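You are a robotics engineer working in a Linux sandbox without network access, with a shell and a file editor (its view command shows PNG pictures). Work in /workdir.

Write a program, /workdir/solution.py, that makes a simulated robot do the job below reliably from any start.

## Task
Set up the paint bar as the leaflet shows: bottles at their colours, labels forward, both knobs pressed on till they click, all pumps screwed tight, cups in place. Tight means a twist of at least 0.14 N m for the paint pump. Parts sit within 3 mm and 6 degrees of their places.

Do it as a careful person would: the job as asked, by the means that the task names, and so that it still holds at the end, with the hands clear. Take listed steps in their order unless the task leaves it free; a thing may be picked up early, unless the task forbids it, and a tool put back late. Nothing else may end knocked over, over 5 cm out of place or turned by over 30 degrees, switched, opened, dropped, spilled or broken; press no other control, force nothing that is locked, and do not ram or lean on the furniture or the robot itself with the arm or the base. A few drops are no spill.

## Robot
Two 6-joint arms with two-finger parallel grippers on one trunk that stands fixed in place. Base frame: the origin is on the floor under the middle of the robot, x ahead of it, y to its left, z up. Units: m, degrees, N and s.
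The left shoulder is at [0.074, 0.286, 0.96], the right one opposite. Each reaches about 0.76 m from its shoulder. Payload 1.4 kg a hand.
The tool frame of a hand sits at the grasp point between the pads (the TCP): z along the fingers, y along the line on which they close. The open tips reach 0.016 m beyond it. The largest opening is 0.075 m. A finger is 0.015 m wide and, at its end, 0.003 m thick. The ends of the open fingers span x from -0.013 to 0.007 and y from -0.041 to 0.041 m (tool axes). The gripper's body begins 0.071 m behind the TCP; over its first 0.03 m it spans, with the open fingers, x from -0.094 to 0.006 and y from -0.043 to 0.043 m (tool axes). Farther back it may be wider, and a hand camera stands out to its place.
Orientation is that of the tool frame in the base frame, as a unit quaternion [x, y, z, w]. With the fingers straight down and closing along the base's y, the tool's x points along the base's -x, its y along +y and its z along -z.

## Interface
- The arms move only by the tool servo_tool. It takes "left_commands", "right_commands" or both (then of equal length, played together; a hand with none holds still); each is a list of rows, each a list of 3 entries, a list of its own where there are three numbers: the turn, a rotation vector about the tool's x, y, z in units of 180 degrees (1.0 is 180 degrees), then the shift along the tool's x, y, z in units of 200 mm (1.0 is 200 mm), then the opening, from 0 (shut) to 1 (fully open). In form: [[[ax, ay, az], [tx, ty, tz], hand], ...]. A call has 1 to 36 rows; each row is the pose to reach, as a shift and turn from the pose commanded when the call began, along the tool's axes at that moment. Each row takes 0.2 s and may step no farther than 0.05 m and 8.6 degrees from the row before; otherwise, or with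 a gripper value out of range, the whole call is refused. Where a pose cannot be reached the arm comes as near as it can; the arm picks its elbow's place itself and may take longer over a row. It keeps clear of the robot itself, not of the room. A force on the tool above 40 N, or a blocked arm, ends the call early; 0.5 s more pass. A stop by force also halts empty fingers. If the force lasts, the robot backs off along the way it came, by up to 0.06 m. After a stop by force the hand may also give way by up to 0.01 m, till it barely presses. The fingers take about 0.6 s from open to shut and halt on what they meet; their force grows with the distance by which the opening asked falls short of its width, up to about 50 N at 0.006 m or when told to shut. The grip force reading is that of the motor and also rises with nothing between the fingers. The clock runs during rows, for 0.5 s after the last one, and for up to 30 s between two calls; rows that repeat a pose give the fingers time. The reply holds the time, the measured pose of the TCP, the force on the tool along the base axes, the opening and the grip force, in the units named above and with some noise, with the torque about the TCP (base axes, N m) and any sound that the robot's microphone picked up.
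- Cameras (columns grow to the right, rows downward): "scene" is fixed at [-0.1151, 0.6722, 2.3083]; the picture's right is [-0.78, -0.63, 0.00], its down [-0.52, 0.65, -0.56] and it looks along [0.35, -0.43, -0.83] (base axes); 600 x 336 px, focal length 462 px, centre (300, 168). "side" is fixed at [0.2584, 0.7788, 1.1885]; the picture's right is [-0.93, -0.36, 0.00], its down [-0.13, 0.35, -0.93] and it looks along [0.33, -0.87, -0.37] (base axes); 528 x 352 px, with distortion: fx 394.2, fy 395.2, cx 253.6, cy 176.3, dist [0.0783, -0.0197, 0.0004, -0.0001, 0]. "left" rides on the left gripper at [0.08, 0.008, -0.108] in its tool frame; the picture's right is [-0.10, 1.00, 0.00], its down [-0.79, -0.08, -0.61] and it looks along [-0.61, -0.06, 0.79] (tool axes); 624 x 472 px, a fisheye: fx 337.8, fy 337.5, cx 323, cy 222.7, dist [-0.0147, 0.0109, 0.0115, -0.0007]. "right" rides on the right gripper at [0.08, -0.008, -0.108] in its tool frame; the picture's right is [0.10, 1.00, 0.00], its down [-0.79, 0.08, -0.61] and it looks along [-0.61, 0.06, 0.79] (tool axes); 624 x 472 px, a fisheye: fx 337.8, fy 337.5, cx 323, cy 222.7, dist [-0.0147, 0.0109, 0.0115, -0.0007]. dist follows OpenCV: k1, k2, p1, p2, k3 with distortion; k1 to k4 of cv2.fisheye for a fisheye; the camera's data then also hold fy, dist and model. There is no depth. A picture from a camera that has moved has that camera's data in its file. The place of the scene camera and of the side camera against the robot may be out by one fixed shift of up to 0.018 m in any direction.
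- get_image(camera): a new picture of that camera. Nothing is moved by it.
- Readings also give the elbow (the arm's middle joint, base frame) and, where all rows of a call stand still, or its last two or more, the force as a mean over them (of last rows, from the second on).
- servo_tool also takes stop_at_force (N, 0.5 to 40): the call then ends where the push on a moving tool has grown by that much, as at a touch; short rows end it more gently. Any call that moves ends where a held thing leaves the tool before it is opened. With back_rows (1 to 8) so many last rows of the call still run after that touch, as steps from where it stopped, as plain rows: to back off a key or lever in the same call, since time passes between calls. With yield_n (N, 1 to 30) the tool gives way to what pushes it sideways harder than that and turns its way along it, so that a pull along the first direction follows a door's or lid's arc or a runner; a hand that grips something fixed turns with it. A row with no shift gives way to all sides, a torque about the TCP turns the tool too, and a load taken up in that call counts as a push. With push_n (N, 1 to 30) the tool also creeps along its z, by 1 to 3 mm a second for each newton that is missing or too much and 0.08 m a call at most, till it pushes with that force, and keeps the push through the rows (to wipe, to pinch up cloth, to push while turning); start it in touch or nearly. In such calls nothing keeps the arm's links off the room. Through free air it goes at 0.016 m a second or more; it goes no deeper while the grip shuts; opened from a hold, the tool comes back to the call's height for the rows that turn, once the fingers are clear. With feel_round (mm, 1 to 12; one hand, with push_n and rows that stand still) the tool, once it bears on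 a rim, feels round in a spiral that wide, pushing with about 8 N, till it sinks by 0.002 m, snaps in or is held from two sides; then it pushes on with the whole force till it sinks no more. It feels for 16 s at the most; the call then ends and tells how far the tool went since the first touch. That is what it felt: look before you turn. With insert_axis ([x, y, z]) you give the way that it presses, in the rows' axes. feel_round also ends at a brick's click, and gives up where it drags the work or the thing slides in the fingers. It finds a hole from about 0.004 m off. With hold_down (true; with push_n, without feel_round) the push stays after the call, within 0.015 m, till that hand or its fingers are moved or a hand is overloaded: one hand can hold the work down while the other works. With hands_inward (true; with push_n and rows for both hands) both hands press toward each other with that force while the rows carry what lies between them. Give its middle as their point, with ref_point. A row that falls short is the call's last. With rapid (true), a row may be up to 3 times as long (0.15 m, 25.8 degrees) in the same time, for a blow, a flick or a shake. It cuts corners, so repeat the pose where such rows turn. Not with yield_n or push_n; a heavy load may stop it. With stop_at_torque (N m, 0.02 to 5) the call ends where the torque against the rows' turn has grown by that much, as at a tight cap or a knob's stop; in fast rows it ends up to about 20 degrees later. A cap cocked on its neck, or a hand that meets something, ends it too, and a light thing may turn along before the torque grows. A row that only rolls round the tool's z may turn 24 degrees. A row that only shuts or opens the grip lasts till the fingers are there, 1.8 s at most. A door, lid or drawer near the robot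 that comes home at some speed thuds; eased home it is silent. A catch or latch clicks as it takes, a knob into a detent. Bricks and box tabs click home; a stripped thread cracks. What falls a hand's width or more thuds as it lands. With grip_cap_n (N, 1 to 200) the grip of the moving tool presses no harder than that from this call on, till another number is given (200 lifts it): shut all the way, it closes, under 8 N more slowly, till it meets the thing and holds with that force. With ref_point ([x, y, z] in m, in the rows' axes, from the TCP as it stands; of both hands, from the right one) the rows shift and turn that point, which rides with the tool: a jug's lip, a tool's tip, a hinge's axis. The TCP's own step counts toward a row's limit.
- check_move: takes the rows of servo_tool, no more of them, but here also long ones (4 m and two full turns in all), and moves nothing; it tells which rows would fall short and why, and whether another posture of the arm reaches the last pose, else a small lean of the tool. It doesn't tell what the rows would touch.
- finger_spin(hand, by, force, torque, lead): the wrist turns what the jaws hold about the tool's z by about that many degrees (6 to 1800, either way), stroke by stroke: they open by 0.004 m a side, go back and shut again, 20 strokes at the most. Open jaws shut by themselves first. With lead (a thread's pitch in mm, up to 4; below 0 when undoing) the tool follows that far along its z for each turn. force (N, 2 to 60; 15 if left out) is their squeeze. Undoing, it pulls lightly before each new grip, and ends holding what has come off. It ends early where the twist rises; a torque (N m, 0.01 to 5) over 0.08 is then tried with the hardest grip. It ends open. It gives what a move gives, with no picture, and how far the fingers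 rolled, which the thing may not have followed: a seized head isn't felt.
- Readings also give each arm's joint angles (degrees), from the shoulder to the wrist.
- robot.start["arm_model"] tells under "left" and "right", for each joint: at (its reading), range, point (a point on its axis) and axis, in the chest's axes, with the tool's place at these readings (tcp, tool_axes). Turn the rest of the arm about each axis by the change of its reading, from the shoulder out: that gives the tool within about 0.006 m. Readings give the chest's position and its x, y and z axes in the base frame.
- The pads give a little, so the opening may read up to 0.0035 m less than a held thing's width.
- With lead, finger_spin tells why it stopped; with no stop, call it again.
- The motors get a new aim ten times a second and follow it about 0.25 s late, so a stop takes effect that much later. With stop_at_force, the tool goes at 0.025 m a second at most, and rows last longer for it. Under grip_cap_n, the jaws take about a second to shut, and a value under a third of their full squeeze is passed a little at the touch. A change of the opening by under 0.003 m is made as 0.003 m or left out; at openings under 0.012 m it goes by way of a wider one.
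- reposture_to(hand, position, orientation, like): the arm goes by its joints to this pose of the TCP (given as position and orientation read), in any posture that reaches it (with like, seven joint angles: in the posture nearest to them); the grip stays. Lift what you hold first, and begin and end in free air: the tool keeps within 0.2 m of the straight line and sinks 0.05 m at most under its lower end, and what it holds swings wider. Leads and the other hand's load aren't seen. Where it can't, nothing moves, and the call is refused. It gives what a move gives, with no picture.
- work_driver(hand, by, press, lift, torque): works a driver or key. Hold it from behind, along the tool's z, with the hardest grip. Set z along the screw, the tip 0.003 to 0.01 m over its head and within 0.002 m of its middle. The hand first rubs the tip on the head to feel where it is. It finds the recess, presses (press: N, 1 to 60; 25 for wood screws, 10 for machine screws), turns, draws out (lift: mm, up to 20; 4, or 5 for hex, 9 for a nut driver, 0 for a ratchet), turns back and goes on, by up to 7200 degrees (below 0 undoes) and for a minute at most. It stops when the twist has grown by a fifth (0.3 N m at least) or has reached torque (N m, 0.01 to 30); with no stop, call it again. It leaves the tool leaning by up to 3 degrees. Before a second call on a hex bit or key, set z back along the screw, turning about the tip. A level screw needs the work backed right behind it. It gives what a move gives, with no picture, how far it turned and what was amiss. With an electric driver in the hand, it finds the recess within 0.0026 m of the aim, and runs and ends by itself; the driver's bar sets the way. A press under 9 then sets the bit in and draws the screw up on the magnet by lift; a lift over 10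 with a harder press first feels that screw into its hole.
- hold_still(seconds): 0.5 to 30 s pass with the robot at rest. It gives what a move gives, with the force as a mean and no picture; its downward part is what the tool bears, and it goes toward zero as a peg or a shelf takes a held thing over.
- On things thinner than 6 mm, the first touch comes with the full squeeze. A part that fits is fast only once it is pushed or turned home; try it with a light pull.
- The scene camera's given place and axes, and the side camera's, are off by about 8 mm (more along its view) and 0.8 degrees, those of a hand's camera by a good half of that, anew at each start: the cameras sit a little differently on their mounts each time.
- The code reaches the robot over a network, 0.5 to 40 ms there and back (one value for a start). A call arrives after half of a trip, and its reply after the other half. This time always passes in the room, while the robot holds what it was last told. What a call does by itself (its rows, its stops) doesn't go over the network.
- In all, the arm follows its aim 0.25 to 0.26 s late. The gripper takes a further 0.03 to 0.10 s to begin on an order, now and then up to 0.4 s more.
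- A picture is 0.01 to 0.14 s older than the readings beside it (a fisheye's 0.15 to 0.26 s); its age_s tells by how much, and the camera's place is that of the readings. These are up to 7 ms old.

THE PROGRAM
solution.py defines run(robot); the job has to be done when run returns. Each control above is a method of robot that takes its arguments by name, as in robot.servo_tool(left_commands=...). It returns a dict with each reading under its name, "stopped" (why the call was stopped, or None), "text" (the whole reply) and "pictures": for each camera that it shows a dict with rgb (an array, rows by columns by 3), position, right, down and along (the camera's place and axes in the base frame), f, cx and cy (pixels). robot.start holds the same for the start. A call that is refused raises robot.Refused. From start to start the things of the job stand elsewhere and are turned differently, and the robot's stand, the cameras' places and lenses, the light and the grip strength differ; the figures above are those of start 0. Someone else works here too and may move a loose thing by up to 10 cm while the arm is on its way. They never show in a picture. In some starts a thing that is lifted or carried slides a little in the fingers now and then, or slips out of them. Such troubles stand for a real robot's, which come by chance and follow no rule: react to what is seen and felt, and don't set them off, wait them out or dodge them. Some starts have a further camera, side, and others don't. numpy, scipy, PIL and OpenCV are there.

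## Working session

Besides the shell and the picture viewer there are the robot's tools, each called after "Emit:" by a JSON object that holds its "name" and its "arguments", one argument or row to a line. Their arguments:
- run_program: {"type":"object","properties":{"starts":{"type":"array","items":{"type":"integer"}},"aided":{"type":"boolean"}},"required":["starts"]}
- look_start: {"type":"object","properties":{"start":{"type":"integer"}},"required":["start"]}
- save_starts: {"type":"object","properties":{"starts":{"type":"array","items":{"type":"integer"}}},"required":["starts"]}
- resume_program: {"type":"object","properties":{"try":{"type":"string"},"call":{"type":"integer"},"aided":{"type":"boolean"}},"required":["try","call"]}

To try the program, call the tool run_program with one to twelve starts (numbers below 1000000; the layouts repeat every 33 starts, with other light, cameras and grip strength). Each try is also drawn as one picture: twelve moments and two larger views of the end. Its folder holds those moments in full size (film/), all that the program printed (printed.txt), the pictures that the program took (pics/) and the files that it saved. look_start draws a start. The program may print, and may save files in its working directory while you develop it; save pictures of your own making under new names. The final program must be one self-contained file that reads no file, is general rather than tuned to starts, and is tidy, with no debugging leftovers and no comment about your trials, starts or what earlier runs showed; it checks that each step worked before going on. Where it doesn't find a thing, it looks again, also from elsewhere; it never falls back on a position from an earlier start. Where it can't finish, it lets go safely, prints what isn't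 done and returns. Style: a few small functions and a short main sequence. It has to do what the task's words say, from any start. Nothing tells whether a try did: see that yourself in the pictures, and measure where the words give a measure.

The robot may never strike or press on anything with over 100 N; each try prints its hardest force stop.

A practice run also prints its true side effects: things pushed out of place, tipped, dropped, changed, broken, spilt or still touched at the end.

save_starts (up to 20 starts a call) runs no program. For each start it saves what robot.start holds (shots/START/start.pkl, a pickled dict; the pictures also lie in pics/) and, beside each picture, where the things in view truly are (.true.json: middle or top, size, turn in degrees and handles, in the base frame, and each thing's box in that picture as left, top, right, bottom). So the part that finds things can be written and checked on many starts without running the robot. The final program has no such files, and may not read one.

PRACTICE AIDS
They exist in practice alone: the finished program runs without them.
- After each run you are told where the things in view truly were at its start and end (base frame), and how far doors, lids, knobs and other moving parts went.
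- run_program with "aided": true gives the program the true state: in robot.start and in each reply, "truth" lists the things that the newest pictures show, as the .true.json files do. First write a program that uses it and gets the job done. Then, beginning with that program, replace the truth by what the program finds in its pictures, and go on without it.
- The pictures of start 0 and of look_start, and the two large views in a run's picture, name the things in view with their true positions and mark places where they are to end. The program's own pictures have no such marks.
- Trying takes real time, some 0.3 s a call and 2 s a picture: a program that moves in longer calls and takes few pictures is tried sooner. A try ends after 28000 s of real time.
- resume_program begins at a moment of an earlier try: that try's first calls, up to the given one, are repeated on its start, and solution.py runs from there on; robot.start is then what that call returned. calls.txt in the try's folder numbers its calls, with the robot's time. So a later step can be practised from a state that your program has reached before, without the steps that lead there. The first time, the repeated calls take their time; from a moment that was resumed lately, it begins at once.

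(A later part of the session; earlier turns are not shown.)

View /workdir/w/a.png

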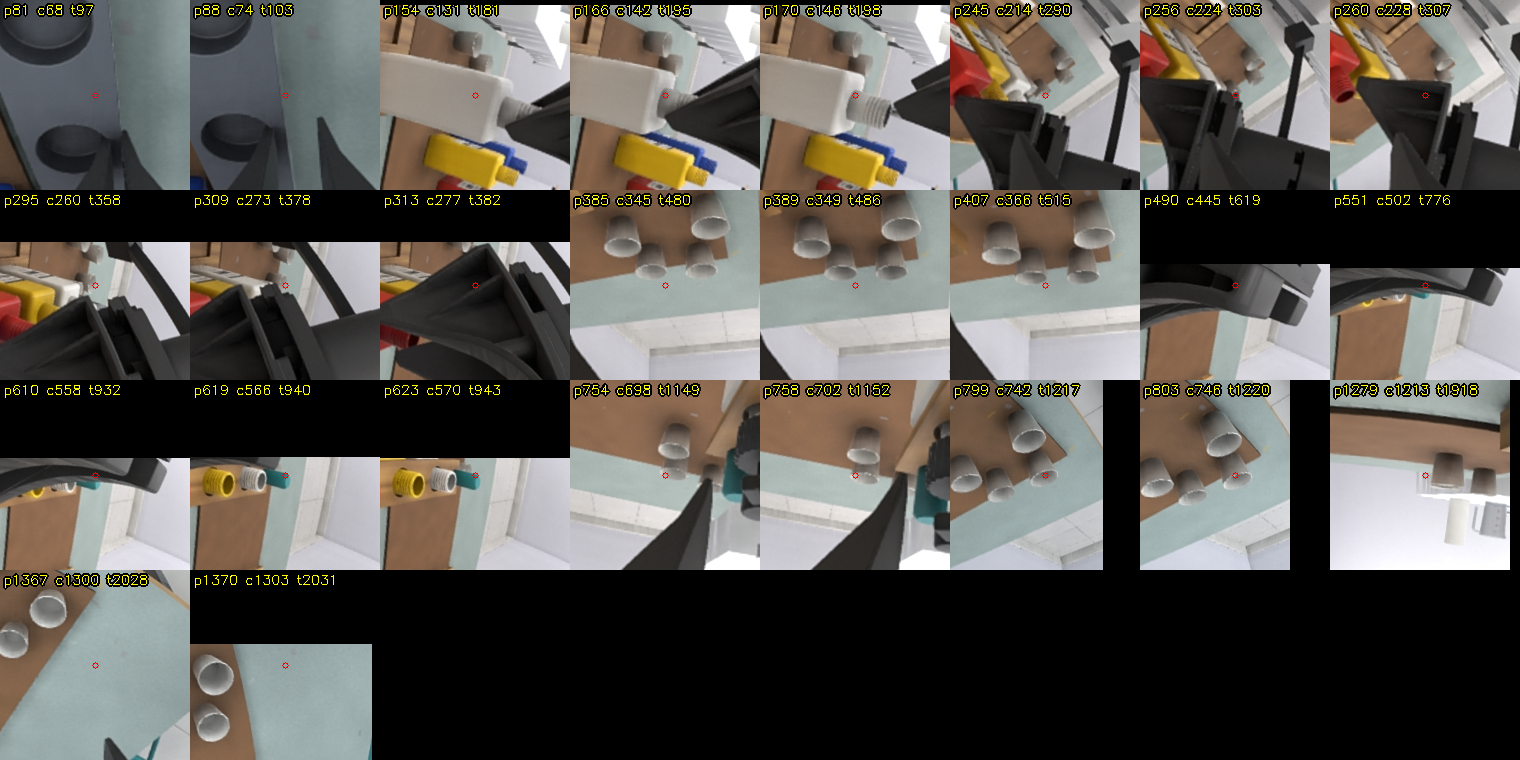

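```bash
cd /workdir; wc -l src/*; cat src/80_handling*
```

```text
    13 src/00_head.py
   151 src/10_geometry.py
    39 src/15_paints.py
   164 src/20_shapes.py
    82 src/22_body.py
    35 src/25_kinds.py
   144 src/30_views.py
   125 src/40_belief.py
   139 src/50_finding.py
   193 src/55_arm.py
   294 src/60_world.py
    75 src/65_grips.py
    18 src/68_seats.py
   316 src/70_planning.py
   119 src/75_looking.py
   525 src/80_handling.py
    87 src/90_main.py
  2519 total
# ---------------------------------------------------------------- taking and putting

SQUEEZE = {"cup": 5, "pump": 30}


def reach_for(world, plan, thing):
    """Brings the open fingers round the thing, guided by the hand's camera."""
    arm, planned, grip = plan.arm, thing.pose, as_taken(plan.grip)["pose"]
    park(world, world.other(arm))
    set_fingers(world, arm, plan.grip["opening"])
    travel(world, arm, arm.joints.solve(planned @ grip @ BACK_OFF))
    for back_off, tries in ((0.02, 2), (0.0, 6)):
        world.look(arm, *filter(None, (thing.parent, thing)))
        if thing.missed or norm(gap(planned, thing.pose)[3:]) > 0.015:
            raise Trouble(f"the {thing.name} is not where it was")
        arm.settle(thing.pose @ grip @ at(z=-back_off), 0.0016, tries)
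    if arm.miss(thing.pose @ grip) > 0.0045:
        arm.back_off()
        raise Trouble(f"the fingers do not get round the {thing.name}")


def shut(plan, thing, force):
    """Shuts the fingers on the thing. If they are stopped, or end too wide or too narrow, they open again."""
    plan.arm.hold = plan.grip
    with suppress(Trouble):
        plan.arm.grip(0, force)
        if -0.005 < plan.arm.width - plan.grip["width"] < 0.004:
            return
    thing.lost = not thing.parent
    let_go(plan.arm, plan.grip["opening"])
    raise Trouble(f"the fingers missed the {thing.name}")


def close_on(plan, thing):
    """Shuts the fingers; the thing then rides on the hand."""
    arm, swung = plan.arm, plan.arm.pose @ at(yaw=-plan.grip["skew"])
    shut(plan, thing, SQUEEZE.get(thing.name, 200))
    held = inv(swung if plan.grip["skew"] else arm.pose) @ thing.pose
    centred = at(y=-(held @ plan.grip["pose"])[1, 3]) @ held
    thing.put(arm.joints, arm.pose @ centred, thing.play(2 + 8 * abs(plan.grip["skew"])) + spread(1, 1))
    arm.load = thing


def let_go(arm, opening):
    thing, arm.load = arm.load, None
    if thing:
        thing.put(None, thing.pose, thing.play(2))
    arm.grip(opening)
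    arm.back_off()


def look_at_load(world, arm, *things):
    """Looks at the load and at these things, and gives those that are proved.
    A load that is missed may have swung round the line on which the fingers close."""
    load, proved = arm.load, world.look(arm, *things, arm.load)
    if not load.missed:
        return proved
    view, others = world.snap(arm), world.solids(load, *world.arms)
    swings = arm.pose @ at(z=0.008) @ pose(rot(1, rad(np.arange(-90, 91, 10)))) @ at(z=-0.008) @ load.local
    fits = [fit(view, load.shape, T, load.play(4), view.screens + others) for T in swings]
    best = max(fits, key=lambda each: (each.support - 0.6 * load.kind.proof) * np.sqrt(each.count))
    if load.proved_by(best):
        load.put(arm.joints, best.pose, load.play(4))
    return world.look(arm, *things, load)


def take(world, plan, thing, height=0.03):
    """Picks the thing up, provided that it can then be carried to this height over the plan's place."""
    arm, lift = plan.arm, pick_lift(thing)
    world.tried.append(thing.pose @ plan.grip["pose"])
    park(world, world.other(arm))
    ends = shifted(np.array([thing.pose @ as_taken(plan.grip)["pose"], plan.place @ plan.grip["pose"]]), np.array([lift, UP * height]))
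    if not Router(world, arm, arm.joints.solve(ends), thing, plan.grip).route():
        raise NoWay(f"there is no way to carry the {thing.name}")
    reach_for(world, plan, thing)
    close_on(plan, thing)
    arm.glide(shifted(arm.pose, lift))
    look_at_load(world, arm)


def set_down(world, arm, place, opening):
    thing = arm.load
    travel(world, arm, arm.joints.solve(shifted(place, UP * 0.03) @ inv(thing.local)))
    look_at_load(world, arm)
    arm.glide(shifted(place, UP * 0.005) @ inv(thing.local))
    arm.glide(place @ inv(thing.local), 0.006, -UP * (thing.kind.weight + 0.5))
    let_go(arm, opening)
    thing.trust(1)
    world.look(arm, thing)


def plan_in_hand(world, arm, places, lift):
    """The best of the places for the load, held as it is."""
    grip = arm.as_held()
    costs = rate(world, arm, arm.load, places, np.array([grip]), lift)[:, 0] if len(places) else []
    return Plan(costs.min(), arm, grip, places[costs.argmin()]) if np.isfinite(costs).any() else NO_PLAN


def let_down(world, arm):
    """Lowers the load on the spot till it or the hand is just over something, and lets go."""
    path = arm.line(shifted(arm.pose, UP * (TABLE - arm.pose[2, 3])))
    balls = Router(world, arm, path[[0, -1]], arm.load, arm.as_held()).balls(path)
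    room = clearance([*world.solids(arm, arm.load), (TABLE_TOP, at(world.edge, 0, TABLE))], *balls).min(1)
    arm.follow(path[np.logical_and.accumulate((room > min(room[0], 0.002) - 0.002) & arm.reaches(path))], 0.01)
    let_go(arm, arm.hold["opening"])


def put_away(world, arm):
    """Brings the load to the handiest free place. Where that fails time and again, it is let down on the spot."""
    for _ in range(3):
        plan = plan_in_hand(world, arm, free_places(world, arm.load, strict=False), 0.03)
        if plan.arm:
            with suppress(NoWay):
                return set_down(world, arm, plan.place, plan.grip["opening"])
    if world.setbacks < 3 or arm.load.middle[0] < world.edge + 0.02:
        raise Trouble(f"there is no room for the {arm.load.name}")
    let_down(world, arm)


def free_hands(world):
    for arm in sorted(world.arms, key=lambda arm: bool(arm.load)):
        if thing := arm.load:
            put_away(world, arm)
            thing.orient()
        park(world, arm)


def loose_parts(world, *names):
    return [thing for thing in world.named(*names) if not thing.parent]


def difficulty(world, thing):
    return min(taking_costs(world, arm, thing, GRIPS[thing.name]).min() for arm in world.arms)


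def handiest(world, name):
    """The loose thing of this kind that is easiest to take, unless one lies on the base."""
    if not (loose := loose_parts(world, name)):
        raise Trouble(f"no {name} is to be seen")
    return min(loose, key=lambda thing: difficulty(world, thing)
               - 20 * (norm(apply(inv(world.base.pose), thing.middle)[:2] / BASE.half[:2], np.inf) < 1))


def lay_aside(world, thing, keep_out):
    """Moves a thing to a free place outside these solids. Tells whether there was a way."""
    plan = min(plans(world, thing, free_places(world, thing, keep_out), 0.03, False), key=lambda plan: plan.cost, default=NO_PLAN)
    if plan.arm:
        take(world, plan, thing)
        set_down(world, plan.arm, plan.place, plan.grip["opening"])
    return bool(plan.arm)


def make_room(world, thing):
    """If the thing is hard to take, lays aside the loose part that is most in the way."""
    skin, now, costs = apply(thing.pose, thing.shape.skin), difficulty(world, thing), {}
    for other in loose_parts(world, *PARTS) if now > 9 else ():
        place, apart = other.local, cdist(skin, apply(other.pose, other.shape.skin)).min()
        if other is not thing and apart < 0.1:
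            other.local = shifted(place, -UP)
            costs[other] = min(difficulty(world, thing), 50) + 30 * apart
            other.local = place
    for other in sorted(costs, key=costs.get):
        if costs[other] < now - 2 and lay_aside(world, other, [(Balls(skin, np.full(len(skin), 0.08)), np.eye(4))]):
            return


def take_for(world, thing, seat, fair):
    """Takes the thing by the best plan whose ways are free. Gives the plan, and whether it leads to the seat."""
    lift = seat.mouths[0].rim + HOVER
    for _ in range(5):
        with suppress(NoWay):
            make_room(world, thing)
            plan, final = plan_move(world, thing, world.base.pose @ seat.poses, lift, fair)
            if plan.arm:
                take(world, plan, thing, lift if final else 0.03)
                return plan, final
    thing.lost = True
    raise Trouble(f"there is no way to take the {thing.name}")


def fetch(world, seat):
    """Takes a thing for the seat with a grip that can seat it, laying it down on the way if need be. Gives the plan.
    After every other setback, a thing that is still in the hand is tried as it is held."""
    for arm in world.arms:
        if arm.load and arm.load.name == seat.name and arm.hold["final"] and world.setbacks % 2:
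            arm.load.orient()
            plan = plan_in_hand(world, arm, world.base.pose @ seat.poses, seat.mouths[0].rim + HOVER)
            if plan.cost < 12 and not len(arm.load.doubtful_faces):
                return plan
    if any(arm.load for arm in world.arms):
        free_hands(world)
    thing = handiest(world, seat.name)
    for fair in (7, 8, 10, 14, 30):
        if len(thing.doubtful_faces) or thing.name in ("knob", "pump"):
            examine(world, thing)
        plan, final = take_for(world, thing, seat, fair)
        if final:
            return plan
        set_down(world, plan.arm, plan.place, plan.grip["opening"])
    raise Trouble(f"there is no way to seat the {thing.name}")


# ---------------------------------------------------------------- seating

HOVER = 0.012


def nearest_place(world, seat, T):
    """Of the seat's poses on the base, the one that is turned most like this pose in the room."""
    return seat.poses[norm(gap(world.base.pose @ seat.poses, T)[:, :3], axis=1).argmin()]


def over(world, arm, place, height, beside=(0, 0)):
    """The tool's pose that holds the load this high over its place on the base."""
    return world.base.pose @ shifted(place, (*beside, height)) @ inv(arm.load.local)


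def height_over(world, thing, place):
    """How far the thing is over its place, where it is farthest."""
    return (apply(inv(world.base.pose) @ thing.pose, thing.shape.skin) - apply(place, thing.shape.skin))[:, 2].max()


def sits(world, thing, place, proud=0.0042):
    """Whether the thing is seen at its place, or at most this proud of it."""
    off, height = gap(place, inv(world.base.pose) @ thing.pose), height_over(world, thing, place)
    return not thing.missed and norm(off[:3]) < rad(20) and norm(off[3:5]) < 0.007 and -0.01 < height < proud


def occupant(world, seat):
    """The thing that sits in the seat, if any. From then on it rides on the base."""
    for thing in world.named(seat.name):
        place = nearest_place(world, seat, thing.pose)
        if not thing.parent and sits(world, thing, place):
            thing.put(world.base, world.base.pose @ place, spread((0.3, 0.3, 1), 0.6))
        if thing.parent is world.base and norm((thing.local - place)[:2, 3]) < 0.02:
            return thing


def line_up(world, arm, place, height):
    """Holds the load this high over its place, as both cameras see it."""
    thing, seen = arm.load, []
    thing.loosen(thing.play(1.5))
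    world.base.loosen(world.base.play(0.7))
    for _ in range(3):
        arm.settle(over(world, arm, place, height), 0.002, 2)
        for eye in (arm, world.other(arm)):
            seen += world.look(eye, world.base, thing)
        if thing not in seen and thing.missed or not any(world.base in (each, each.parent) for each in seen):
            raise Trouble(f"the {thing.name} is not to be seen over its seat")
        step = gap(arm.pose, over(world, arm, place, height))
        if norm(step[3:]) + 0.1 * norm(step[:3]) < 0.004:
            break
    if thing.name != "pump" and thing.signs.max() > thing.signs[0] + 0.5:
        raise Trouble(f"the {thing.name} is the wrong way round")
    if clearance(world.obstacles(thing, *world.arms), *arm.balls(arm.joints.solve(over(world, arm, place, 0)))).min() < -0.0035:
        raise Trouble(f"the {thing.name} has slid too far in the fingers")


def sunk(world, arm, spot, rim):
    """How far a spot of the tool is under a height of the base."""
    return rim - apply(inv(world.base.pose) @ arm.pose, spot)[2]


def hook_in(world, arm, place, mouth, draw):
    """Tips the load so that one corner dips into the seat, and draws it into the seat's corner, twisting a little."""
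    corner, way = place[:3, 3] + mouth.foot, np.sign(mouth.foot[:2])
    spot, push = apply(arm.load.local @ inv(place), corner), world.base.pose[:3, :3] @ (*way * draw, -1)

    def tipped(twist):
        turn = Rotation.from_rotvec([-0.002 / mouth.foot[1], 0.002 / mouth.foot[0], twist * 0.0008 / mouth.foot[0]])
        return at(*corner) @ pose(turn.as_matrix()) @ at(*-corner) @ place

    arm.settle(over(world, arm, tipped(0), mouth.rim + 0.003, -0.0025 * way), 0.0013, 3, spot)
    arm.glide(over(world, arm, tipped(0), mouth.rim - 0.005, -0.0025 * way), 0.004, -UP, spot)
    for twist in (0, 1, -1, 2, -2):
        arm.glide(over(world, arm, tipped(twist), max(mouth.rim - 0.007, 0)), 0.004, push, spot)
        note('hook', twist, 1e3 * (apply(inv(world.base.pose) @ arm.pose, spot) - corner))
        if sunk(world, arm, spot, corner[2] + mouth.rim) > min(0.0065, mouth.rim / 2):
            arm.glide(over(world, arm, place, 0), 0.004, push - UP * arm.load.kind.weight, spot)
            return True
    return False


def spiral(radius, pitch):
    radii = radius * np.sqrt(np.linspace(0, 1, 120))
    return radii[:, None] * rot(2, 2 * np.pi * radii / pitch)[:, :2, 0]


def stir_in(world, arm, place, mouth):
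    """Dips the load's foot into the mouth. Where it lands on the rim, it is stirred round under a light load."""
    spot, rim = apply(arm.load.local, mouth.foot), apply(place, mouth.foot) + UP * mouth.rim

    def offset():
        return apply(inv(world.base.pose) @ arm.pose, spot) - rim

    def dips(beside):
        arm.glide(over(world, arm, place, mouth.rim - 0.007, beside), 0.004, -0.5 * UP, spot)
        note('dip', 1e3 * beside, 1e3 * offset())
        return offset()[2] < -0.004

    for start in mouth.play * np.array([(0, 0), (1, 1), (-1, -1), (1, -1), (-1, 1)]):
        arm.settle(over(world, arm, place, mouth.rim + 0.003, start), mouth.play / 2, 3, spot)
        if dips(start):
            return True
        stirring = [over(world, arm, place, mouth.rim - 0.003, start + step) for step in spiral(0.005, 0.0012)]
        arm.follow(arm.joints.solve(np.array(stirring)), 0.003, 0 * UP, spot)
        if dips(offset()[:2]):
            return True
        arm.glide(over(world, arm, place, mouth.rim + 0.004, offset()[:2]), 0.01, 0 * UP, spot)
    return False


def lower_in(world, arm, place, seat):
    """Lowers the load into its seat. Tells whether it is seen to sit there."""
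    thing = arm.load
    for mouth in seat.mouths:
        if mouth is not seat.mouths[0]:
            arm.glide(over(world, arm, place, mouth.rim + 0.007), 0.01)
        line_up(world, arm, place, mouth.rim + 0.007)
        if not (hook_in(world, arm, place, mouth, seat.draw) if seat.draw else stir_in(world, arm, place, mouth)):
            return False
    arm.glide(over(world, arm, place, 0), 0.006, -UP * (thing.kind.weight + 1))
    for eye in (arm, world.other(arm)):
        world.look(eye, world.base, thing)
    note('sits', '%.1f' % (1e3 * height_over(world, thing, place)), true_of(world, thing))
    return sits(world, thing, place, seat.proud)


def insert(world, plan, seat):
    """Brings the load over its seat and puts it in, under the other hand's eye."""
    arm, thing, clear, eyes = plan.arm, plan.arm.load, seat.mouths[0].rim + HOVER, []
    place = nearest_place(world, seat, plan.place)
    travel(world, arm, arm.joints.solve(over(world, arm, place, clear)))
    if not any(world.base in (each, each.parent) for each in look_at_load(world, arm, world.base)) and world.base.missed:
        raise Trouble("the base is not where it was")
    for _ in range(3):
        low, points = over(world, arm, place, 0), apply(thing.pose, thing.shape.skin)
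        eyes.append(watch(world, arm, points[points[:, 2] < points[:, 2].min() + 0.055], np.array([low, low @ BACK_OFF]), eyes))
        if lower_in(world, arm, place, seat):
            let_go(arm, plan.grip["opening"])
            world.look(world.other(arm), world.base, thing)
            if thing.name in COLOURS and (len(thing.doubtful_faces) or thing.signs.argmax()):
                examine(world, thing)
            note('sits', '%.1f' % (1e3 * height_over(world, thing, place)))
            if occupant(world, seat):
                return
            break
        arm.glide(over(world, arm, place, clear))
    raise Trouble(f"the {thing.name} does not sit in its seat")


# ---------------------------------------------------------------- making fast

SNUG, TIGHT = 0.11, 0.28  # N m as read, with a margin for the joints' friction.
PITCH = 0.003


def press_on(world, knob):
    """Presses on the knob with the shut fingers, harder and harder, till it clicks."""
    grips = WORKING_GRIPS["knob"]
    rated = [(arm, taking_costs(world, arm, knob, grips)) for arm in world.arms]
    plan = min((Plan(costs.min(), arm, grips[costs.argmin()], None) for arm, costs in rated), key=lambda plan: plan.cost)
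    if plan.cost == np.inf:
        raise Trouble("there is no way to press the knob")
    arm, tip = plan.arm, np.array([0, 0, 0.016])
    reach_for(world, plan, knob)
    arm.heard.clear()
    arm.glide(shifted(arm.pose, -0.005 * UP), 0.004, -2 * UP, tip)
    touch = arm.pose
    for force in (8, 14, 20, 25, 30, 34, 37):
        arm.glide(pose(touch[:3, :3], arm.pose[:3, 3]), 0.008, -force * UP, tip)
        note('press', force, 1e3 * (arm.pose - touch)[:3, 3], arm.force, arm.heard[-1])
        knob.fast = any("snap" in sound or "click" in sound for sound in arm.heard)
        if knob.fast or norm(gap(touch, arm.pose)[3:]) > 0.02:
            break
    arm.glide(touch, 0.02, 0 * UP)
    arm.back_off()
    world.base.loosen(world.base.play(1.5))
    if not knob.fast:
        raise Trouble("the knob does not click")


def felt_twist(arm, point):
    """The twist about an upright axis. Where there seems to be some, it is read three times."""
    twists = [arm.twist(point)]
    while len(twists) < 3 and twists[0] > SNUG:
        arm.pause()
        twists.append(arm.twist(point))
    return np.mean(twists)


def screw(degrees):
    return at(z=-PITCH * degrees / 360, yaw=-rad(degrees))


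def twist_on(arm, pump, stroke):
    """Turns the gripped collar by this many degrees, or till it is tight. Once it resists, the steps are short."""
    tool, axis, turned, resisted = arm.pose, at(*pump.pose[:3, 3]), 0, 0
    while turned < stroke and not pump.fast:
        step = min(10 if pump.snug else 30, stroke - turned)
        tools = axis @ screw(turned + np.arange(5, step + 1, 5)) @ inv(axis) @ tool
        arm.follow(arm.joints.solve(tools), 0.02, -2 * UP)
        pump.local, turned, resisted = pump.local @ screw(step), turned + step, resisted + pump.snug
        twist = felt_twist(arm, axis[:3, 3])
        note('turned %d' % turned, 'twist', [round(float(twist), 2)], arm.force, arm.heard[-1])
        pump.fast, pump.snug = twist > TIGHT, twist > SNUG or 0 < resisted < 4
        if resisted >= 4 or arm.width < arm.hold["width"] - 0.005:
            pump.trust(0.3)  # The fingers have slipped, so the spout may point elsewhere than thought.
            return


def turn_once(world, pump):
    """One stroke on the pump's collar, with a grip that is light enough to slip once the pump is tight."""
    plan = plan_stroke(world, pump, WORKING_GRIPS["pump"], pump.pose @ at(yaw=-rad(np.arange(0, 241, 10))), 0.045)
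    if not (arm := plan.arm):
        raise Trouble("there is no way to turn the pump")
    reach_for(world, plan, pump)
    shut(plan, pump, SQUEEZE["pump"])
    note('stroke', arm.side, len(plan.place), 'w %.1f' % (1e3 * arm.width), arm.reply[arm.side + '_grasp_force'], true_of(world, pump))
    try:
        twist_on(arm, pump, 10 * len(plan.place) - 10)
        arm.glide(arm.pose, 0.02, 0 * UP)
    finally:
        let_go(arm, plan.grip["opening"])
        world.base.loosen(world.base.play(1))


def screw_on(world, pump):
    pump.trust(0.3 if world.setbacks else 1.5)
    for _ in range(24):
        if len(pump.doubtful_faces):
            examine(world, pump)
        pump.orient()
        pump.trust(1.5)
        turn_once(world, pump)
        if pump.fast:
            return
    raise Trouble("the pump does not get tight")


def prove_level(world, cup):
    """Looks at the cup from close by, with its lean left open. If it is wedged at a slant, it is laid aside to be put in anew."""
    cup.put(world.base, cup.pose, spread(8, (2, 2, 3)))
    cup.missed = not examine(world, cup)
    note('level', cup.missed, '%.1f' % deg(lean(cup.local)), 1e3 * cup.local[:3, 3], true_of(world, cup))
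    if cup.missed:
        raise Trouble("the cup is not to be seen in its seat")
    cup.fast = lean(cup.local) < rad(4.5)
    if not cup.fast:
        cup.put(None, cup.pose, cup.play(2))
        lay_aside(world, cup, ())
        raise Trouble("the cup was wedged at a slant")


FASTEN = {"knob": press_on, "pump": screw_on, "cup": prove_level}


# ---------------------------------------------------------------- the base

CARRY = 0.028


def base_goal(world):
    """Near the robot, between the trays and clear of their edges, with its front towards the robot."""
    trays = world.named("left tray", "right tray")
    middle = np.mean([tray.pose[1, 3] for tray in trays]) if len(trays) == 2 else world.base.pose[1, 3]
    back, aside = grid(np.linspace(0, 0.05, 6), np.linspace(-0.012, 0.012, 25))
    goals = at(np.maximum(world.edge + 0.085, 0.40 + back), middle + aside, TABLE, -np.pi / 2)
    room = clearance([(tray.shape, tray.pose) for tray in trays], apply(goals, BASE.skin)).min(1)
    return goals[np.argmax(np.minimum(room, 0.008) - 0.02 * (back + abs(aside)))]


def base_way(start, goal, turn):
    """The poses of the base as it is drawn to the goal's place and then turned by this angle, just off the table."""
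    shift = (goal - start)[:3, 3] * (1, 1, 0)
    drawn = shifted(start, np.linspace(0 * shift, shift, int(100 * norm(shift)) + 2) + UP * CARRY)
    return np.r_[drawn, drawn[-1] @ at(yaw=np.linspace(0, turn, int(12 * abs(turn)) + 2)[1:])]


def clear_site(world):
    """Lays aside the parts that are where the base is to stand."""
    site = [(BASE, base_goal(world))]
    for thing in loose_parts(world, *PARTS):
        if clearance(site, apply(thing.pose, thing.shape.skin)).min() < 0.012 and not lay_aside(world, thing, site):
            raise Trouble(f"there is no room for the {thing.name}")


def carry_base(world, plan):
    arm, base = plan.arm, world.base
    reach_for(world, plan, base)
    close_on(plan, base)
    tools = plan.place @ inv(base.local)
    try:
        arm.settle(tools[0], 0.003, 2)
        arm.follow(arm.joints.solve(tools), 0.02)
    finally:
        if arm.width > 0.002:
            down = shifted(arm.pose, UP * (tools[0, 2, 3] - CARRY - arm.pose[2, 3]))
            arm.glide(down, 0.008, 0 * UP)
            arm.glide(down, 0.008, -UP * base.kind.weight)
        let_go(arm, plan.grip["opening"])
        base.put(None, at(*base.pose[:2, 3], TABLE, heading(base.pose)), base.play(4))
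    if base not in world.look(arm, base) and base.missed:
        raise Trouble("the base is not where it was put")


def place_base(world):
    """Sets the empty base where both arms can work on it."""
    base = world.base
    for _ in range(8):
        goal = base_goal(world)
        turn = wrap(heading(goal) - heading(base.pose))
        if norm((goal - base.pose)[:2, 3]) < 0.02 and abs(turn) < rad(7):
            return
        free_hands(world)
        clear_site(world)
        ways = [base_way(base.pose, goal, each) for each in (turn, turn - np.sign(turn) * 2 * np.pi)]
        plan = min((plan_stroke(world, base, GRIPS["base"], way, CARRY) for way in ways), key=lambda plan: plan.cost)
        if not plan.arm:
            plan = plan_stroke(world, base, WORKING_GRIPS["base"], ways[0][:9], CARRY)
        if not plan.arm:
            raise Trouble("the base is out of reach")
        carry_base(world, plan)
```

```bash
cd /workdir; sed -n 55,90p runs/037_start151/calls.txt | cut -c1-260; ls runs/037_start151/pics | sed -n 150,200p
```

```text
55 78.6 s servo_tool
56 79.7 s servo_tool
57 80.5 s servo_tool
58 80.5 s get_image
59 81.7 s servo_tool
60 82.7 s servo_tool
61 84.2 s servo_tool
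62 85.0 s servo_tool
63 85.0 s get_image
64 91.1 s servo_tool
65 94.5 s servo_tool
66 96.8 s servo_tool
67 97.6 s servo_tool
68 97.6 s get_image
69 98.8 s servo_tool
70 100.0 s servo_tool
71 100.9 s servo_tool
72 102.5 s servo_tool
73 103.2 s servo_tool
74 103.2 s get_image
75 106.8 s servo_tool
76 107.7 s servo_tool
77 112.8 s servo_tool
78 113.6 s servo_tool
79 113.6 s get_image
80 114.9 s servo_tool
81 115.8 s servo_tool
82 116.6 s servo_tool
83 116.6 s get_image
84 118.1 s servo_tool
85 119.0 s servo_tool
86 120.0 s servo_tool
87 120.9 s servo_tool
88 121.8 s servo_tool
89 123.4 s servo_tool
90 124.3 s servo_tool
129_left.png
1307_right.json
1307_right.png
1311_right.json
1311_right.png
1317_right.json
1317_right.png
1321_right.json
1321_right.png
1325_right.json
1325_right.png
1328_right.json
1328_right.png
1333_right.json
1333_right.png
1337_right.json
1337_right.png
1344_right.json
1344_right.png
1346_left.json
1346_left.png
1353_right.json
1353_right.png
1355_left.json
1355_left.png
1361_right.json
1361_right.png
1367_left.json
1367_left.png
1370_left.json
1370_left.png
1373_left.json
1373_left.png
1376_left.json
1376_left.png
1379_left.json
1379_left.png
1382_left.json
1382_left.png
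1386_left.json
1386_left.png
1389_left.json
1389_left.png
1392_right.json
1392_right.png
1394_left.json
1394_left.png
1396_left.json
1396_left.png
1399_left.json
1399_left.png
```

```bash
cd /workdir; ls runs/037_start151/pics | sort -n | grep png | head -45 | tr '\n' ' '; cat w/cs.py; cat src/55_arm.py src/65_grips.py; ls runs/037_start151/ runs/037_start151/film
```

```text
000_left.png 000_right.png 000_scene.png 000_side.png 006_left.png 009_left.png 013_left.png 016_left.png 020_left.png 023_left.png 027_left.png 030_left.png 034_right.png 037_right.png 041_right.png 044_right.png 048_right.png 051_right.png 055_right.png 058_right.png 063_left.png 068_left.png 074_left.png 081_left.png 088_left.png 094_right.png 098_right.png 116_right.png 124_left.png 129_left.png 140_left.png 145_left.png 151_left.png 154_right.png 164_left.png 166_right.png 170_right.png 177_left.png 181_left.png 189_left.png 195_left.png 199_left.png 201_right.png 211_left.png 213_right.png # contact sheet: cs.py start:pic:before:after ...
import sys, glob, json, cv2, numpy as np
rows=[]
for a in sys.argv[1:]:
    d,k,b,f=a.split(':'); k,b,f=int(k),int(b),int(f)
    P={int(x.split('/')[-1].split('_')[0]):x for x in glob.glob(f'../runs/{d}/pics/*.png') if not x.split('/')[-1].startswith('000')}
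    ks=sorted(P); L=[l.split() for l in open(f'../runs/{d}/calls.txt')]; G=[l for l in L if l[3]=='get_image']
    i=min(range(len(ks)),key=lambda i:abs(ks[i]-k))
    for j in range(i-b,i+f):
        im=cv2.resize(cv2.imread(P[ks[j]]),(312,236),interpolation=cv2.INTER_AREA); p=json.load(open(P[ks[j]][:-3]+'json'))['position']
        for c,t in (((0,0,0),3),((0,255,255),1)): cv2.putText(im,'%s p%d c%s t%s %s'%(d[-3:],ks[j],G[j][0],G[j][1][:-2],P[ks[j]].split('_')[-1][0]),(3,14),0,0.45,c,t); cv2.putText(im,'%.2f %.2f %.2f'%tuple(p),(3,230),0,0.45,c,t)
        rows.append(im)
n=5
while len(rows)%n: rows.append(0*rows[0])
cv2.imwrite('a.png',np.vstack([np.hstack(rows[i:i+n]) for i in range(0,len(rows),n)]))
# ---------------------------------------------------------------- driving an arm

WIDEST = 0.075
BACK_OFF = at(z=-0.04)


class Trouble(Exception):
    """A step went wrong; it may be tried again."""


class NoWay(Trouble):
    """A move was not begun."""


def read_tool(reply, side):
    return pose(Rotation.from_quat(reply[side + "_orientation"]).as_matrix(), reply[side + "_position"])


def read_camera(picture):
    return pose(np.transpose([picture["right"], picture["down"], picture["along"]]), picture["position"])


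# The joints are springs (N m per radian) with friction: each trails its order by a slack that builds up over a short way.
# The shoulder's slack grows with the weight on it.
STIFFNESS = np.array([80, 80, 75, 10.5, 10, 10])
SLACK, SLACK_GAIN = rad([0.24, 0.2, 0.45, 0.42, 0.32, 0.34]), rad([0, 0.045, 0, 0, 0, 0])
SLACK_WAY = rad([0.25, 0.08, 0.07, 0.11, 0.19, 0.15])


def trail(slack, move, most):
    full = most * np.sign(move)
    return full + (slack - full) * np.exp(-abs(move) / SLACK_WAY)


class Arm:
    """Poses are true poses in the room; q are joint angles as the arm reads them.
    The order last given is q plus the slack, the flex under the load's weight and the press, and a trim."""

    def __init__(self, robot, belief, side):
        self.robot, self.side, self.opening, self.tables, self.heard = robot, side, WIDEST, [], []
        self.load, self.hold, self.stops = None, None, np.zeros((0, 6))
        reading = read_tool(robot.start, side)
        self.mount = inv(reading) @ read_camera(robot.start["pictures"][side])
        self.joints = Joints(belief, side, inverse(side, reading))
        self.camera = Frame(belief, self.joints, self.mount, spread(0.3, 4))
        self.order, self.slack, self.trim = self.joints.q, np.zeros(6), np.zeros(6)
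        self.read(robot.start)

    @property
    def pose(self):
        return self.joints.pose

    def as_held(self):
        """The grip on the load as it is seen to be."""
        grip = self.hold.copy()
        grip["pose"] = inv(self.load.local)
        return grip

    def read(self, reply):
        self.reply, self.width = reply, reply[self.side + "_width"]
        self.force = np.array(reply.get(self.side + "_mean force", reply[self.side + "_contact_force"]))
        self.joints.stand_at(inverse(self.side, read_tool(reply, self.side)))
        self.heard.append(str(reply.get("heard")))

    def balls(self, q=None, width=None):
        q, width = self.joints.q if q is None else q, self.width if width is None else width
        centres, radii = arm_balls(self.side, q + self.joints.bias, width)
        return apply(self.joints.foot, centres), radii

    def flex(self, qs, push=None, spot=None):
        """How far the orders must lead the joints to bear the load, and to push with a force at a spot of the tool."""
        axes, points, tools = chain(self.side, qs)
        middle = apply(self.load.local, self.load.shape.centre) if self.load else np.zeros(3)
        forces = [(middle, UP * self.load.kind.weight if self.load else 0 * UP), (middle if spot is None else spot, 0 * UP if push is None else push)]
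        return sum(np.cross(axes, apply(tools, where)[..., None, :] - points) @ force for where, force in forces) / STIFFNESS

    def most_slack(self, q):
        return SLACK + SLACK_GAIN * abs(weight_torques(self.side, q))

    def twist(self, point):
        """The torque on the hand about an upright axis through a point."""
        return self.reply[self.side + "_ft_torque"][2] + np.cross(self.pose[:3, 3] - point, self.force)[2]

    def play(self, orders, **options):
        """Runs one row for each order."""
        steps = inv(forward(self.side, self.order)) @ forward(self.side, orders)
        rows = [[(rotvec(step) / np.pi).tolist(), (step[:3, 3] / 0.2).tolist(), self.opening / WIDEST] for step in steps]
        try:
            self.read(self.robot.servo_tool(**{self.side + "_commands": rows}, **options))
        except self.robot.Refused as refusal:
            raise Trouble(f"a move was refused ({refusal})") from None
        self.order = orders[-1]
        if self.reply["stopped"]:
            self.take_stop(self.reply["stopped"])

    def take_stop(self, reason):
        """A stop sets the order to the place reached. It is harmless if the arm only lagged at the end of a long reach."""
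        q, aim = self.joints.q, self.order - self.slack - self.trim - self.flex(self.order)
        sag = self.flex(q) * ("left the tool" not in reason)
        self.slack, self.trim = -np.clip(sag, -self.most_slack(q), self.most_slack(q)), np.zeros(6)
        self.order = q + sag + self.slack
        if "blocked" not in reason or norm(gap(*forward(self.side, [q, aim]))[3:]) > 0.05 or norm(self.force) > 12:
            raise Trouble(f"the {self.side} arm was {reason}")

    def pause(self, rows=1, **options):
        self.play([self.order] * rows, **options)

    def reaches(self, qs):
        return self.joints.room(qs) > min(-rad(1.5), self.joints.room(self.joints.q) - 0.01)

    def follow(self, path, pace=0.04, push=None, spot=None):
        """Goes along a dense path, at most the pace (m) a row, starting and stopping gently.
        With a push (N) it is in touch with something; else it goes through free air."""
        if not self.reaches(path).all():
            raise Trouble(f"the {self.side} arm cannot reach")
        while len(path):
            slacks, most = [self.slack], self.most_slack(path[-1])
            for move in np.diff(np.r_[[self.joints.q], path], axis=0):
                slacks.append(trail(slacks[-1], move, most))
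            orders = np.r_[[self.order], path + slacks[1:] + self.flex(path, push, spot) + self.trim]
            steps = gap(*forward(self.side, [orders[:-1], orders[1:]]))
            way = np.r_[0, np.cumsum(np.maximum(norm(steps[:, :3], axis=1) / min(rad(8), 4 * pace), norm(steps[:, 3:], axis=1) / pace) + 1e-9)]
            end = max(np.searchsorted(way, 22, "right") - 1, 1)
            time = np.linspace(0, 1, min(int(1.3 * way[end]) + 2, 35))[1:]
            marks = way[end] * (time - 0.3 * np.sin(2 * np.pi * time) / (2 * np.pi))
            self.slack = slacks[end]
            rows = np.transpose([np.interp(np.r_[0, marks, way[end]], way, joint) for joint in orders.T])
            self.play(rows[1:])
            if push is None and not self.reply["stopped"]:
                self.review(rows, path[end - 1])
            path = path[end:]

    def review(self, rows, aim):
        """After rows meant for free air: goes back along them if the arm has met something, else learns from them."""
        weight, q = self.load.kind.weight if self.load else 0.0, self.joints.q
        short = norm(gap(*forward(self.side, [q, aim]))[3:])
        resisted = (norm(self.force + UP * weight) - weight / 2) * (short > 0.004)
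        if resisted > (3.8 if short > 0.018 else 7):
            self.play(rows[max(norm(rows - q, axis=1).argmin() - 2, 0):][::-1])
            raise Trouble(f"the {self.side} arm has met something")
        if resisted < 4.5:
            self.learn(aim - q, self.most_slack(q))

    def learn(self, short, most):
        """Puts down what a move fell short by to slack, then to trim, and the rest to a misjudged order."""
        slack = np.clip(self.slack + 0.77 * short, -most, most)
        trim, bound = self.trim + short + self.slack - slack, most + 0.4 * abs(self.flex(self.joints.q))
        self.slack, self.trim = slack, np.clip(trim, -bound, bound)
        self.order = self.order + self.trim - trim

    def line(self, T):
        """The path on which the tool goes straight to a pose."""
        step = gap(self.pose, T)
        return self.joints.solve(between(self.pose, T, np.linspace(0, 1, int(100 * norm(step[3:]) + 30 * norm(step[:3])) + 2)[1:]))

    def glide(self, T, pace=0.02, push=None, spot=None):
        self.follow(self.line(T), pace, push, spot)

    def glide_towards(self, T, pace=0.02):
        """Goes as far as the joints allow."""
        path = self.line(T)
        self.follow(path[np.logical_and.accumulate(self.reaches(path))], pace)

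    def back_off(self):
        self.glide_towards(self.pose @ BACK_OFF)

    def miss(self, aim, point=(0, 0, 0)):
        """How far this point of the tool is from where the pose puts it; the height matters less."""
        return norm((apply(aim, point) - apply(self.pose, point)) * (1, 1, 0.55)) + 0.02 * norm(gap(self.pose, aim)[:3])

    def settle(self, aim, within, tries, point=(0, 0, 0)):
        for _ in range(tries):
            if self.miss(aim, point) > within:
                self.glide(aim)

    def grip(self, opening, force=200):
        self.opening = np.clip(opening, 0, WIDEST)
        self.pause(grip_cap_n=force)

    def snap(self, picture=None):
        """A view of the hand's camera."""
        if picture is None:
            self.pause()
            picture = self.robot.get_image(camera=self.side)["pictures"][self.side]
            self.joints.stand_at(inverse(self.side, read_camera(picture) @ inv(self.mount)))
        view = View(picture, self.width, self.camera.local)
        if len(self.tables) < 9:
            self.tables.append(table_colour(view.rgb))
        view.arm, view.q, view.lag, view.camera = self, self.joints.q, self.joints.lag, self.camera.pose
        view.table = np.median(self.tables, 0)
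        return view


# ---------------------------------------------------------------- ways to hold the things

GRIP = np.dtype([("pose", float, (4, 4)), ("width", float), ("opening", float), ("cost", float), ("final", bool), ("skew", float)])
ROUND = np.arange(0, 360, 10)


def grips(point, depth, width, opening, azimuths, tilts, rolls=(0, 180), best=0, cost=0.0, final=True, skews=(0,), axis=(0, 0)):
    """Grips in a thing's own axes (mm, degrees), with the finger tips this deep past the point.
    The point is turned about the axis by each azimuth. Those that are not final only serve to lay the thing elsewhere.
    Fingers that come skew swing the thing round as they shut."""
    azimuth, tilt, roll, skew = grid(azimuths, tilts, rolls, skews)
    found = np.zeros(len(tilt), GRIP)
    points = (rot(2, rad(azimuth)) @ np.array(point) + (*axis, 0)) / 1e3
    found["pose"] = tool_pose(points, rad(azimuth), rad(tilt), rad(roll)) @ at(z=depth / 1e3 - 0.016)
    found["width"], found["opening"], found["final"], found["skew"] = width / 1e3, opening / 1e3, final, rad(skew)
    found["cost"] = cost + abs(tilt - best) / 60 + abs(skew) / 12
    return found


def as_taken(grips):
    """The grips as the fingers come to them."""
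    taken = grips.copy()
    taken["pose"] = grips["pose"] @ at(yaw=grips["skew"])
    return taken


def usable(shape, *families):
    """The grips in which the hand, but for its finger tips, is clear of the thing, both shut and open."""
    found = np.concatenate(families)
    for version, key, room in ((np.copy, "width", 0.004), (as_taken, "opening", 0.0)):
        balls = hand_balls(found[key] + room)
        free = clearance([(shape, np.eye(4))], apply(version(found)["pose"], balls[..., :3]), balls[..., 3])
        found = found[((free > np.clip(-0.1 * balls[..., 2] - 0.002, 0.0005, 0.01)) | (balls[..., 2] > 0.004)).all(1)]
    return found


GRIPS = {
    "base": usable(BASE, *[grips((way * BACK_ROW, y, 24), 9, 16.6, 42, [90 * way], (0, 15, 30, 45), cost=abs(y) / 2)
                           for way in (1, -1) for y in (0, 66, -66)],
                   *[grips((x, way * 61.4, 24), 9, 11.3, 36, [90 - 90 * way], (0, 15, 30, 45), cost=0.5) for way in (1, -1) for x in (33, -33)]),
    **dict.fromkeys(COLOURS, usable(
        BOTTLES["white"], grips((0, 0, 123.5), 10, 22, 50, ROUND, (0, 15, 30, 45, 60, 75, 88), best=20),
        *[grips((0, 0, z), 4, 47.2, opening, (0, 90, 180, 270), np.arange(30, 151, 15), best=60, cost=cost + abs(z - 60) / 40, final=False)
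          for z in (20, 40, 60, 85) for opening, cost in ((66, 1), (58, 2))])),
    "plate": usable(PLATE, *[grips((x, 0, 4), 5, 42, opening, (0, 180), (0, 10, 20, 30, 45), cost=cost + abs(x) / 30)
                             for x in range(-66, 67, 22) for opening, cost in ((62, 0), (53, 1))]),
    "knob": usable(KNOB, *[grips((0, 0, 3), depth, 18.4, 36, ROUND, np.arange(0, 140, 10), best=45, cost=cost) for depth, cost in ((6.5, 0), (3.5, 0.5))],
                   grips((0, 0, 0), 5, 29, 44, ROUND, [90], (90, 270), best=90, cost=1, final=False)),
    "pump": usable(PUMP, *[grips((0, 0, z), depth, 33, 50, ROUND, np.arange(0, 130, 10), best=30, cost=cost) for z, depth, cost in ((0, 9, 0), (2, 4, 0.4))],
                   *[grips((0, 0, z), 4.5, width, width + 18, ROUND, np.arange(30, 151, 15), best=90, cost=cost, final=False)
                     for z, width, cost in ((-22, 12, 0.5), (-55, 6, 1), (30, 21, 1))],
                   *[grips((0, 0, z), 4, 6, 20, ROUND, np.arange(30, 151, 10), best=90, cost=cost, final=False, skews=(-26, -13, 0, 13, 26))
                     for z, cost in ((-78, 1.2), (-100, 1.5))],
                   *[grips((0, 0, z), 2, width, width + 10, np.arange(0, 360, 7.5), np.arange(20, 161, 10), best=90, cost=6, final=False, skews=skews)
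                     for z, width, skews in ((30, 21, (-10, 0, 10)), (17, 9, (-10, 0, 10)), (-100, 6, (-26, -13, 0, 13, 26)))],
                   *[grips(point, 4, width, width + 10, ROUND, [90], (90, 270), best=90, cost=cost, final=False, skews=(-13, 0, 13))
                     for point, width, cost in (((-12, 0, 0), 18, 1), ((-9.5, 0, 30), 10.8, 6))]),
    "rail": usable(RAIL, grips((0, 0, 10), 4, 46, 66, (0, 180), (0, 15, 30, 45), final=False),
                   grips((2, 0, 16), 6, 32, 44, (90, 270), (0, 20, 40, 45, 50), best=45),
                   *[grips((x, y, 16), 6, 6, 20, (0, 180), (0, 15, 30), cost=0.5) for x in (33, -33) for y in (20, -20)]),
    "cup": usable(CUP, grips((0, 0, 29), 7, 38, 53, ROUND, (0, 15, 30, 45), best=15),
                  grips((0, 0, 24), 6, 37.5, 53, ROUND, (45, 55, 65), best=15, cost=1),
                  *[grips((0, 0, z), 6, width, 53, ROUND, tilts, best=90, cost=2, final=False)
                    for z, width, tilts in ((20, 37, (75, 90, 105)), (12, 34.5, (120, 135, 150)))]),
}
# The grips that draw a far base nearer by a post, the shut fingers just over a knob, and the grips that turn a pump.
WORKING_GRIPS = {
    "base": usable(BASE, *[grips((0, 0, 75), 10, 11.6, 40, ROUND, (45, 60, 75), best=60, axis=(x, BACK_ROW)) for x in POSTS]),
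    "knob": usable(KNOB, grips((0, 0, 14.5), -5, 0, 0, ROUND, (5, 10, 15, 25), [0], best=10)),
    "pump": usable(Shape(PUMP.solids, bulges=[Prism(None, 12, 18, 26, 35, 21.5)]),
                   grips((0, 0, 3), 5, 33, 45, ROUND, (5, 15, 25, 35), [0], best=15),
                   grips((-2, 0, 30), 4, 21, 34, (-20, -10, 0, 10, 20, 160, 170, 180, 190, 200), (5, 15, 25, 35), [0], best=15, cost=9)),
}


runs/037_start151/:
calls.txt
film
film.png
pics
printed.txt
solution.py

runs/037_start151/film:
00_0s.png
01_91s.png
02_192s.png
03_375s.png
04_716s.png
05_988s.png
06_1222s.png
07_1665s.png
08_2273s.png
09_2799s.png
10_3273s.png
11_3800s.png
```

```bash
cd /workdir/w; python - <<'E'
import cv2, numpy as np
d='../runs/037_start151/pics/'
ims=[cv2.imread(d+f) for f in ('063_left.png','068_left.png','074_left.png','081_left.png','088_left.png','124_left.png')]
cv2.imwrite('a.png',np.vstack([np.hstack(ims[:3]),np.hstack(ims[3:])]))
E
sed -n 60,125p ../runs/037_start151/calls.txt | tr '\n' ';'
```

```text
60 82.7 s servo_tool;61 84.2 s servo_tool;62 85.0 s servo_tool;63 85.0 s get_image;64 91.1 s servo_tool;65 94.5 s servo_tool;66 96.8 s servo_tool;67 97.6 s servo_tool;68 97.6 s get_image;69 98.8 s servo_tool;70 100.0 s servo_tool;71 100.9 s servo_tool;72 102.5 s servo_tool;73 103.2 s servo_tool;74 103.2 s get_image;75 106.8 s servo_tool;76 107.7 s servo_tool;77 112.8 s servo_tool;78 113.6 s servo_tool;79 113.6 s get_image;80 114.9 s servo_tool;81 115.8 s servo_tool;82 116.6 s servo_tool;83 116.6 s get_image;84 118.1 s servo_tool;85 119.0 s servo_tool;86 120.0 s servo_tool;87 120.9 s servo_tool;88 121.8 s servo_tool;89 123.4 s servo_tool;90 124.3 s servo_tool;91 130.7 s servo_tool;92 133.6 s servo_tool;93 135.8 s servo_tool;94 137.3 s servo_tool;95 138.2 s servo_tool;96 139.8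 s servo_tool;97 140.5 s servo_tool;98 140.6 s get_image;99 142.8 s servo_tool;100 146.4 s servo_tool;101 147.6 s servo_tool;102 151.3 s servo_tool;103 152.7 s servo_tool;104 153.4 s servo_tool;105 153.4 s get_image;106 154.7 s servo_tool;107 155.6 s servo_tool;108 156.4 s servo_tool;109 156.4 s get_image;110 157.7 s servo_tool;111 158.6 s servo_tool;112 159.6 s servo_tool;113 160.5 s servo_tool;114 161.6 s servo_tool;115 162.6 s servo_tool;116 163.7 s servo_tool;117 165.5 s servo_tool;118 166.2 s servo_tool;119 166.2 s get_image;120 170.6 s servo_tool;121 172.4 s servo_tool;122 173.1 s servo_tool;123 173.2 s get_image;124 174.2 s servo_tool;125 177.7 s servo_tool;
```

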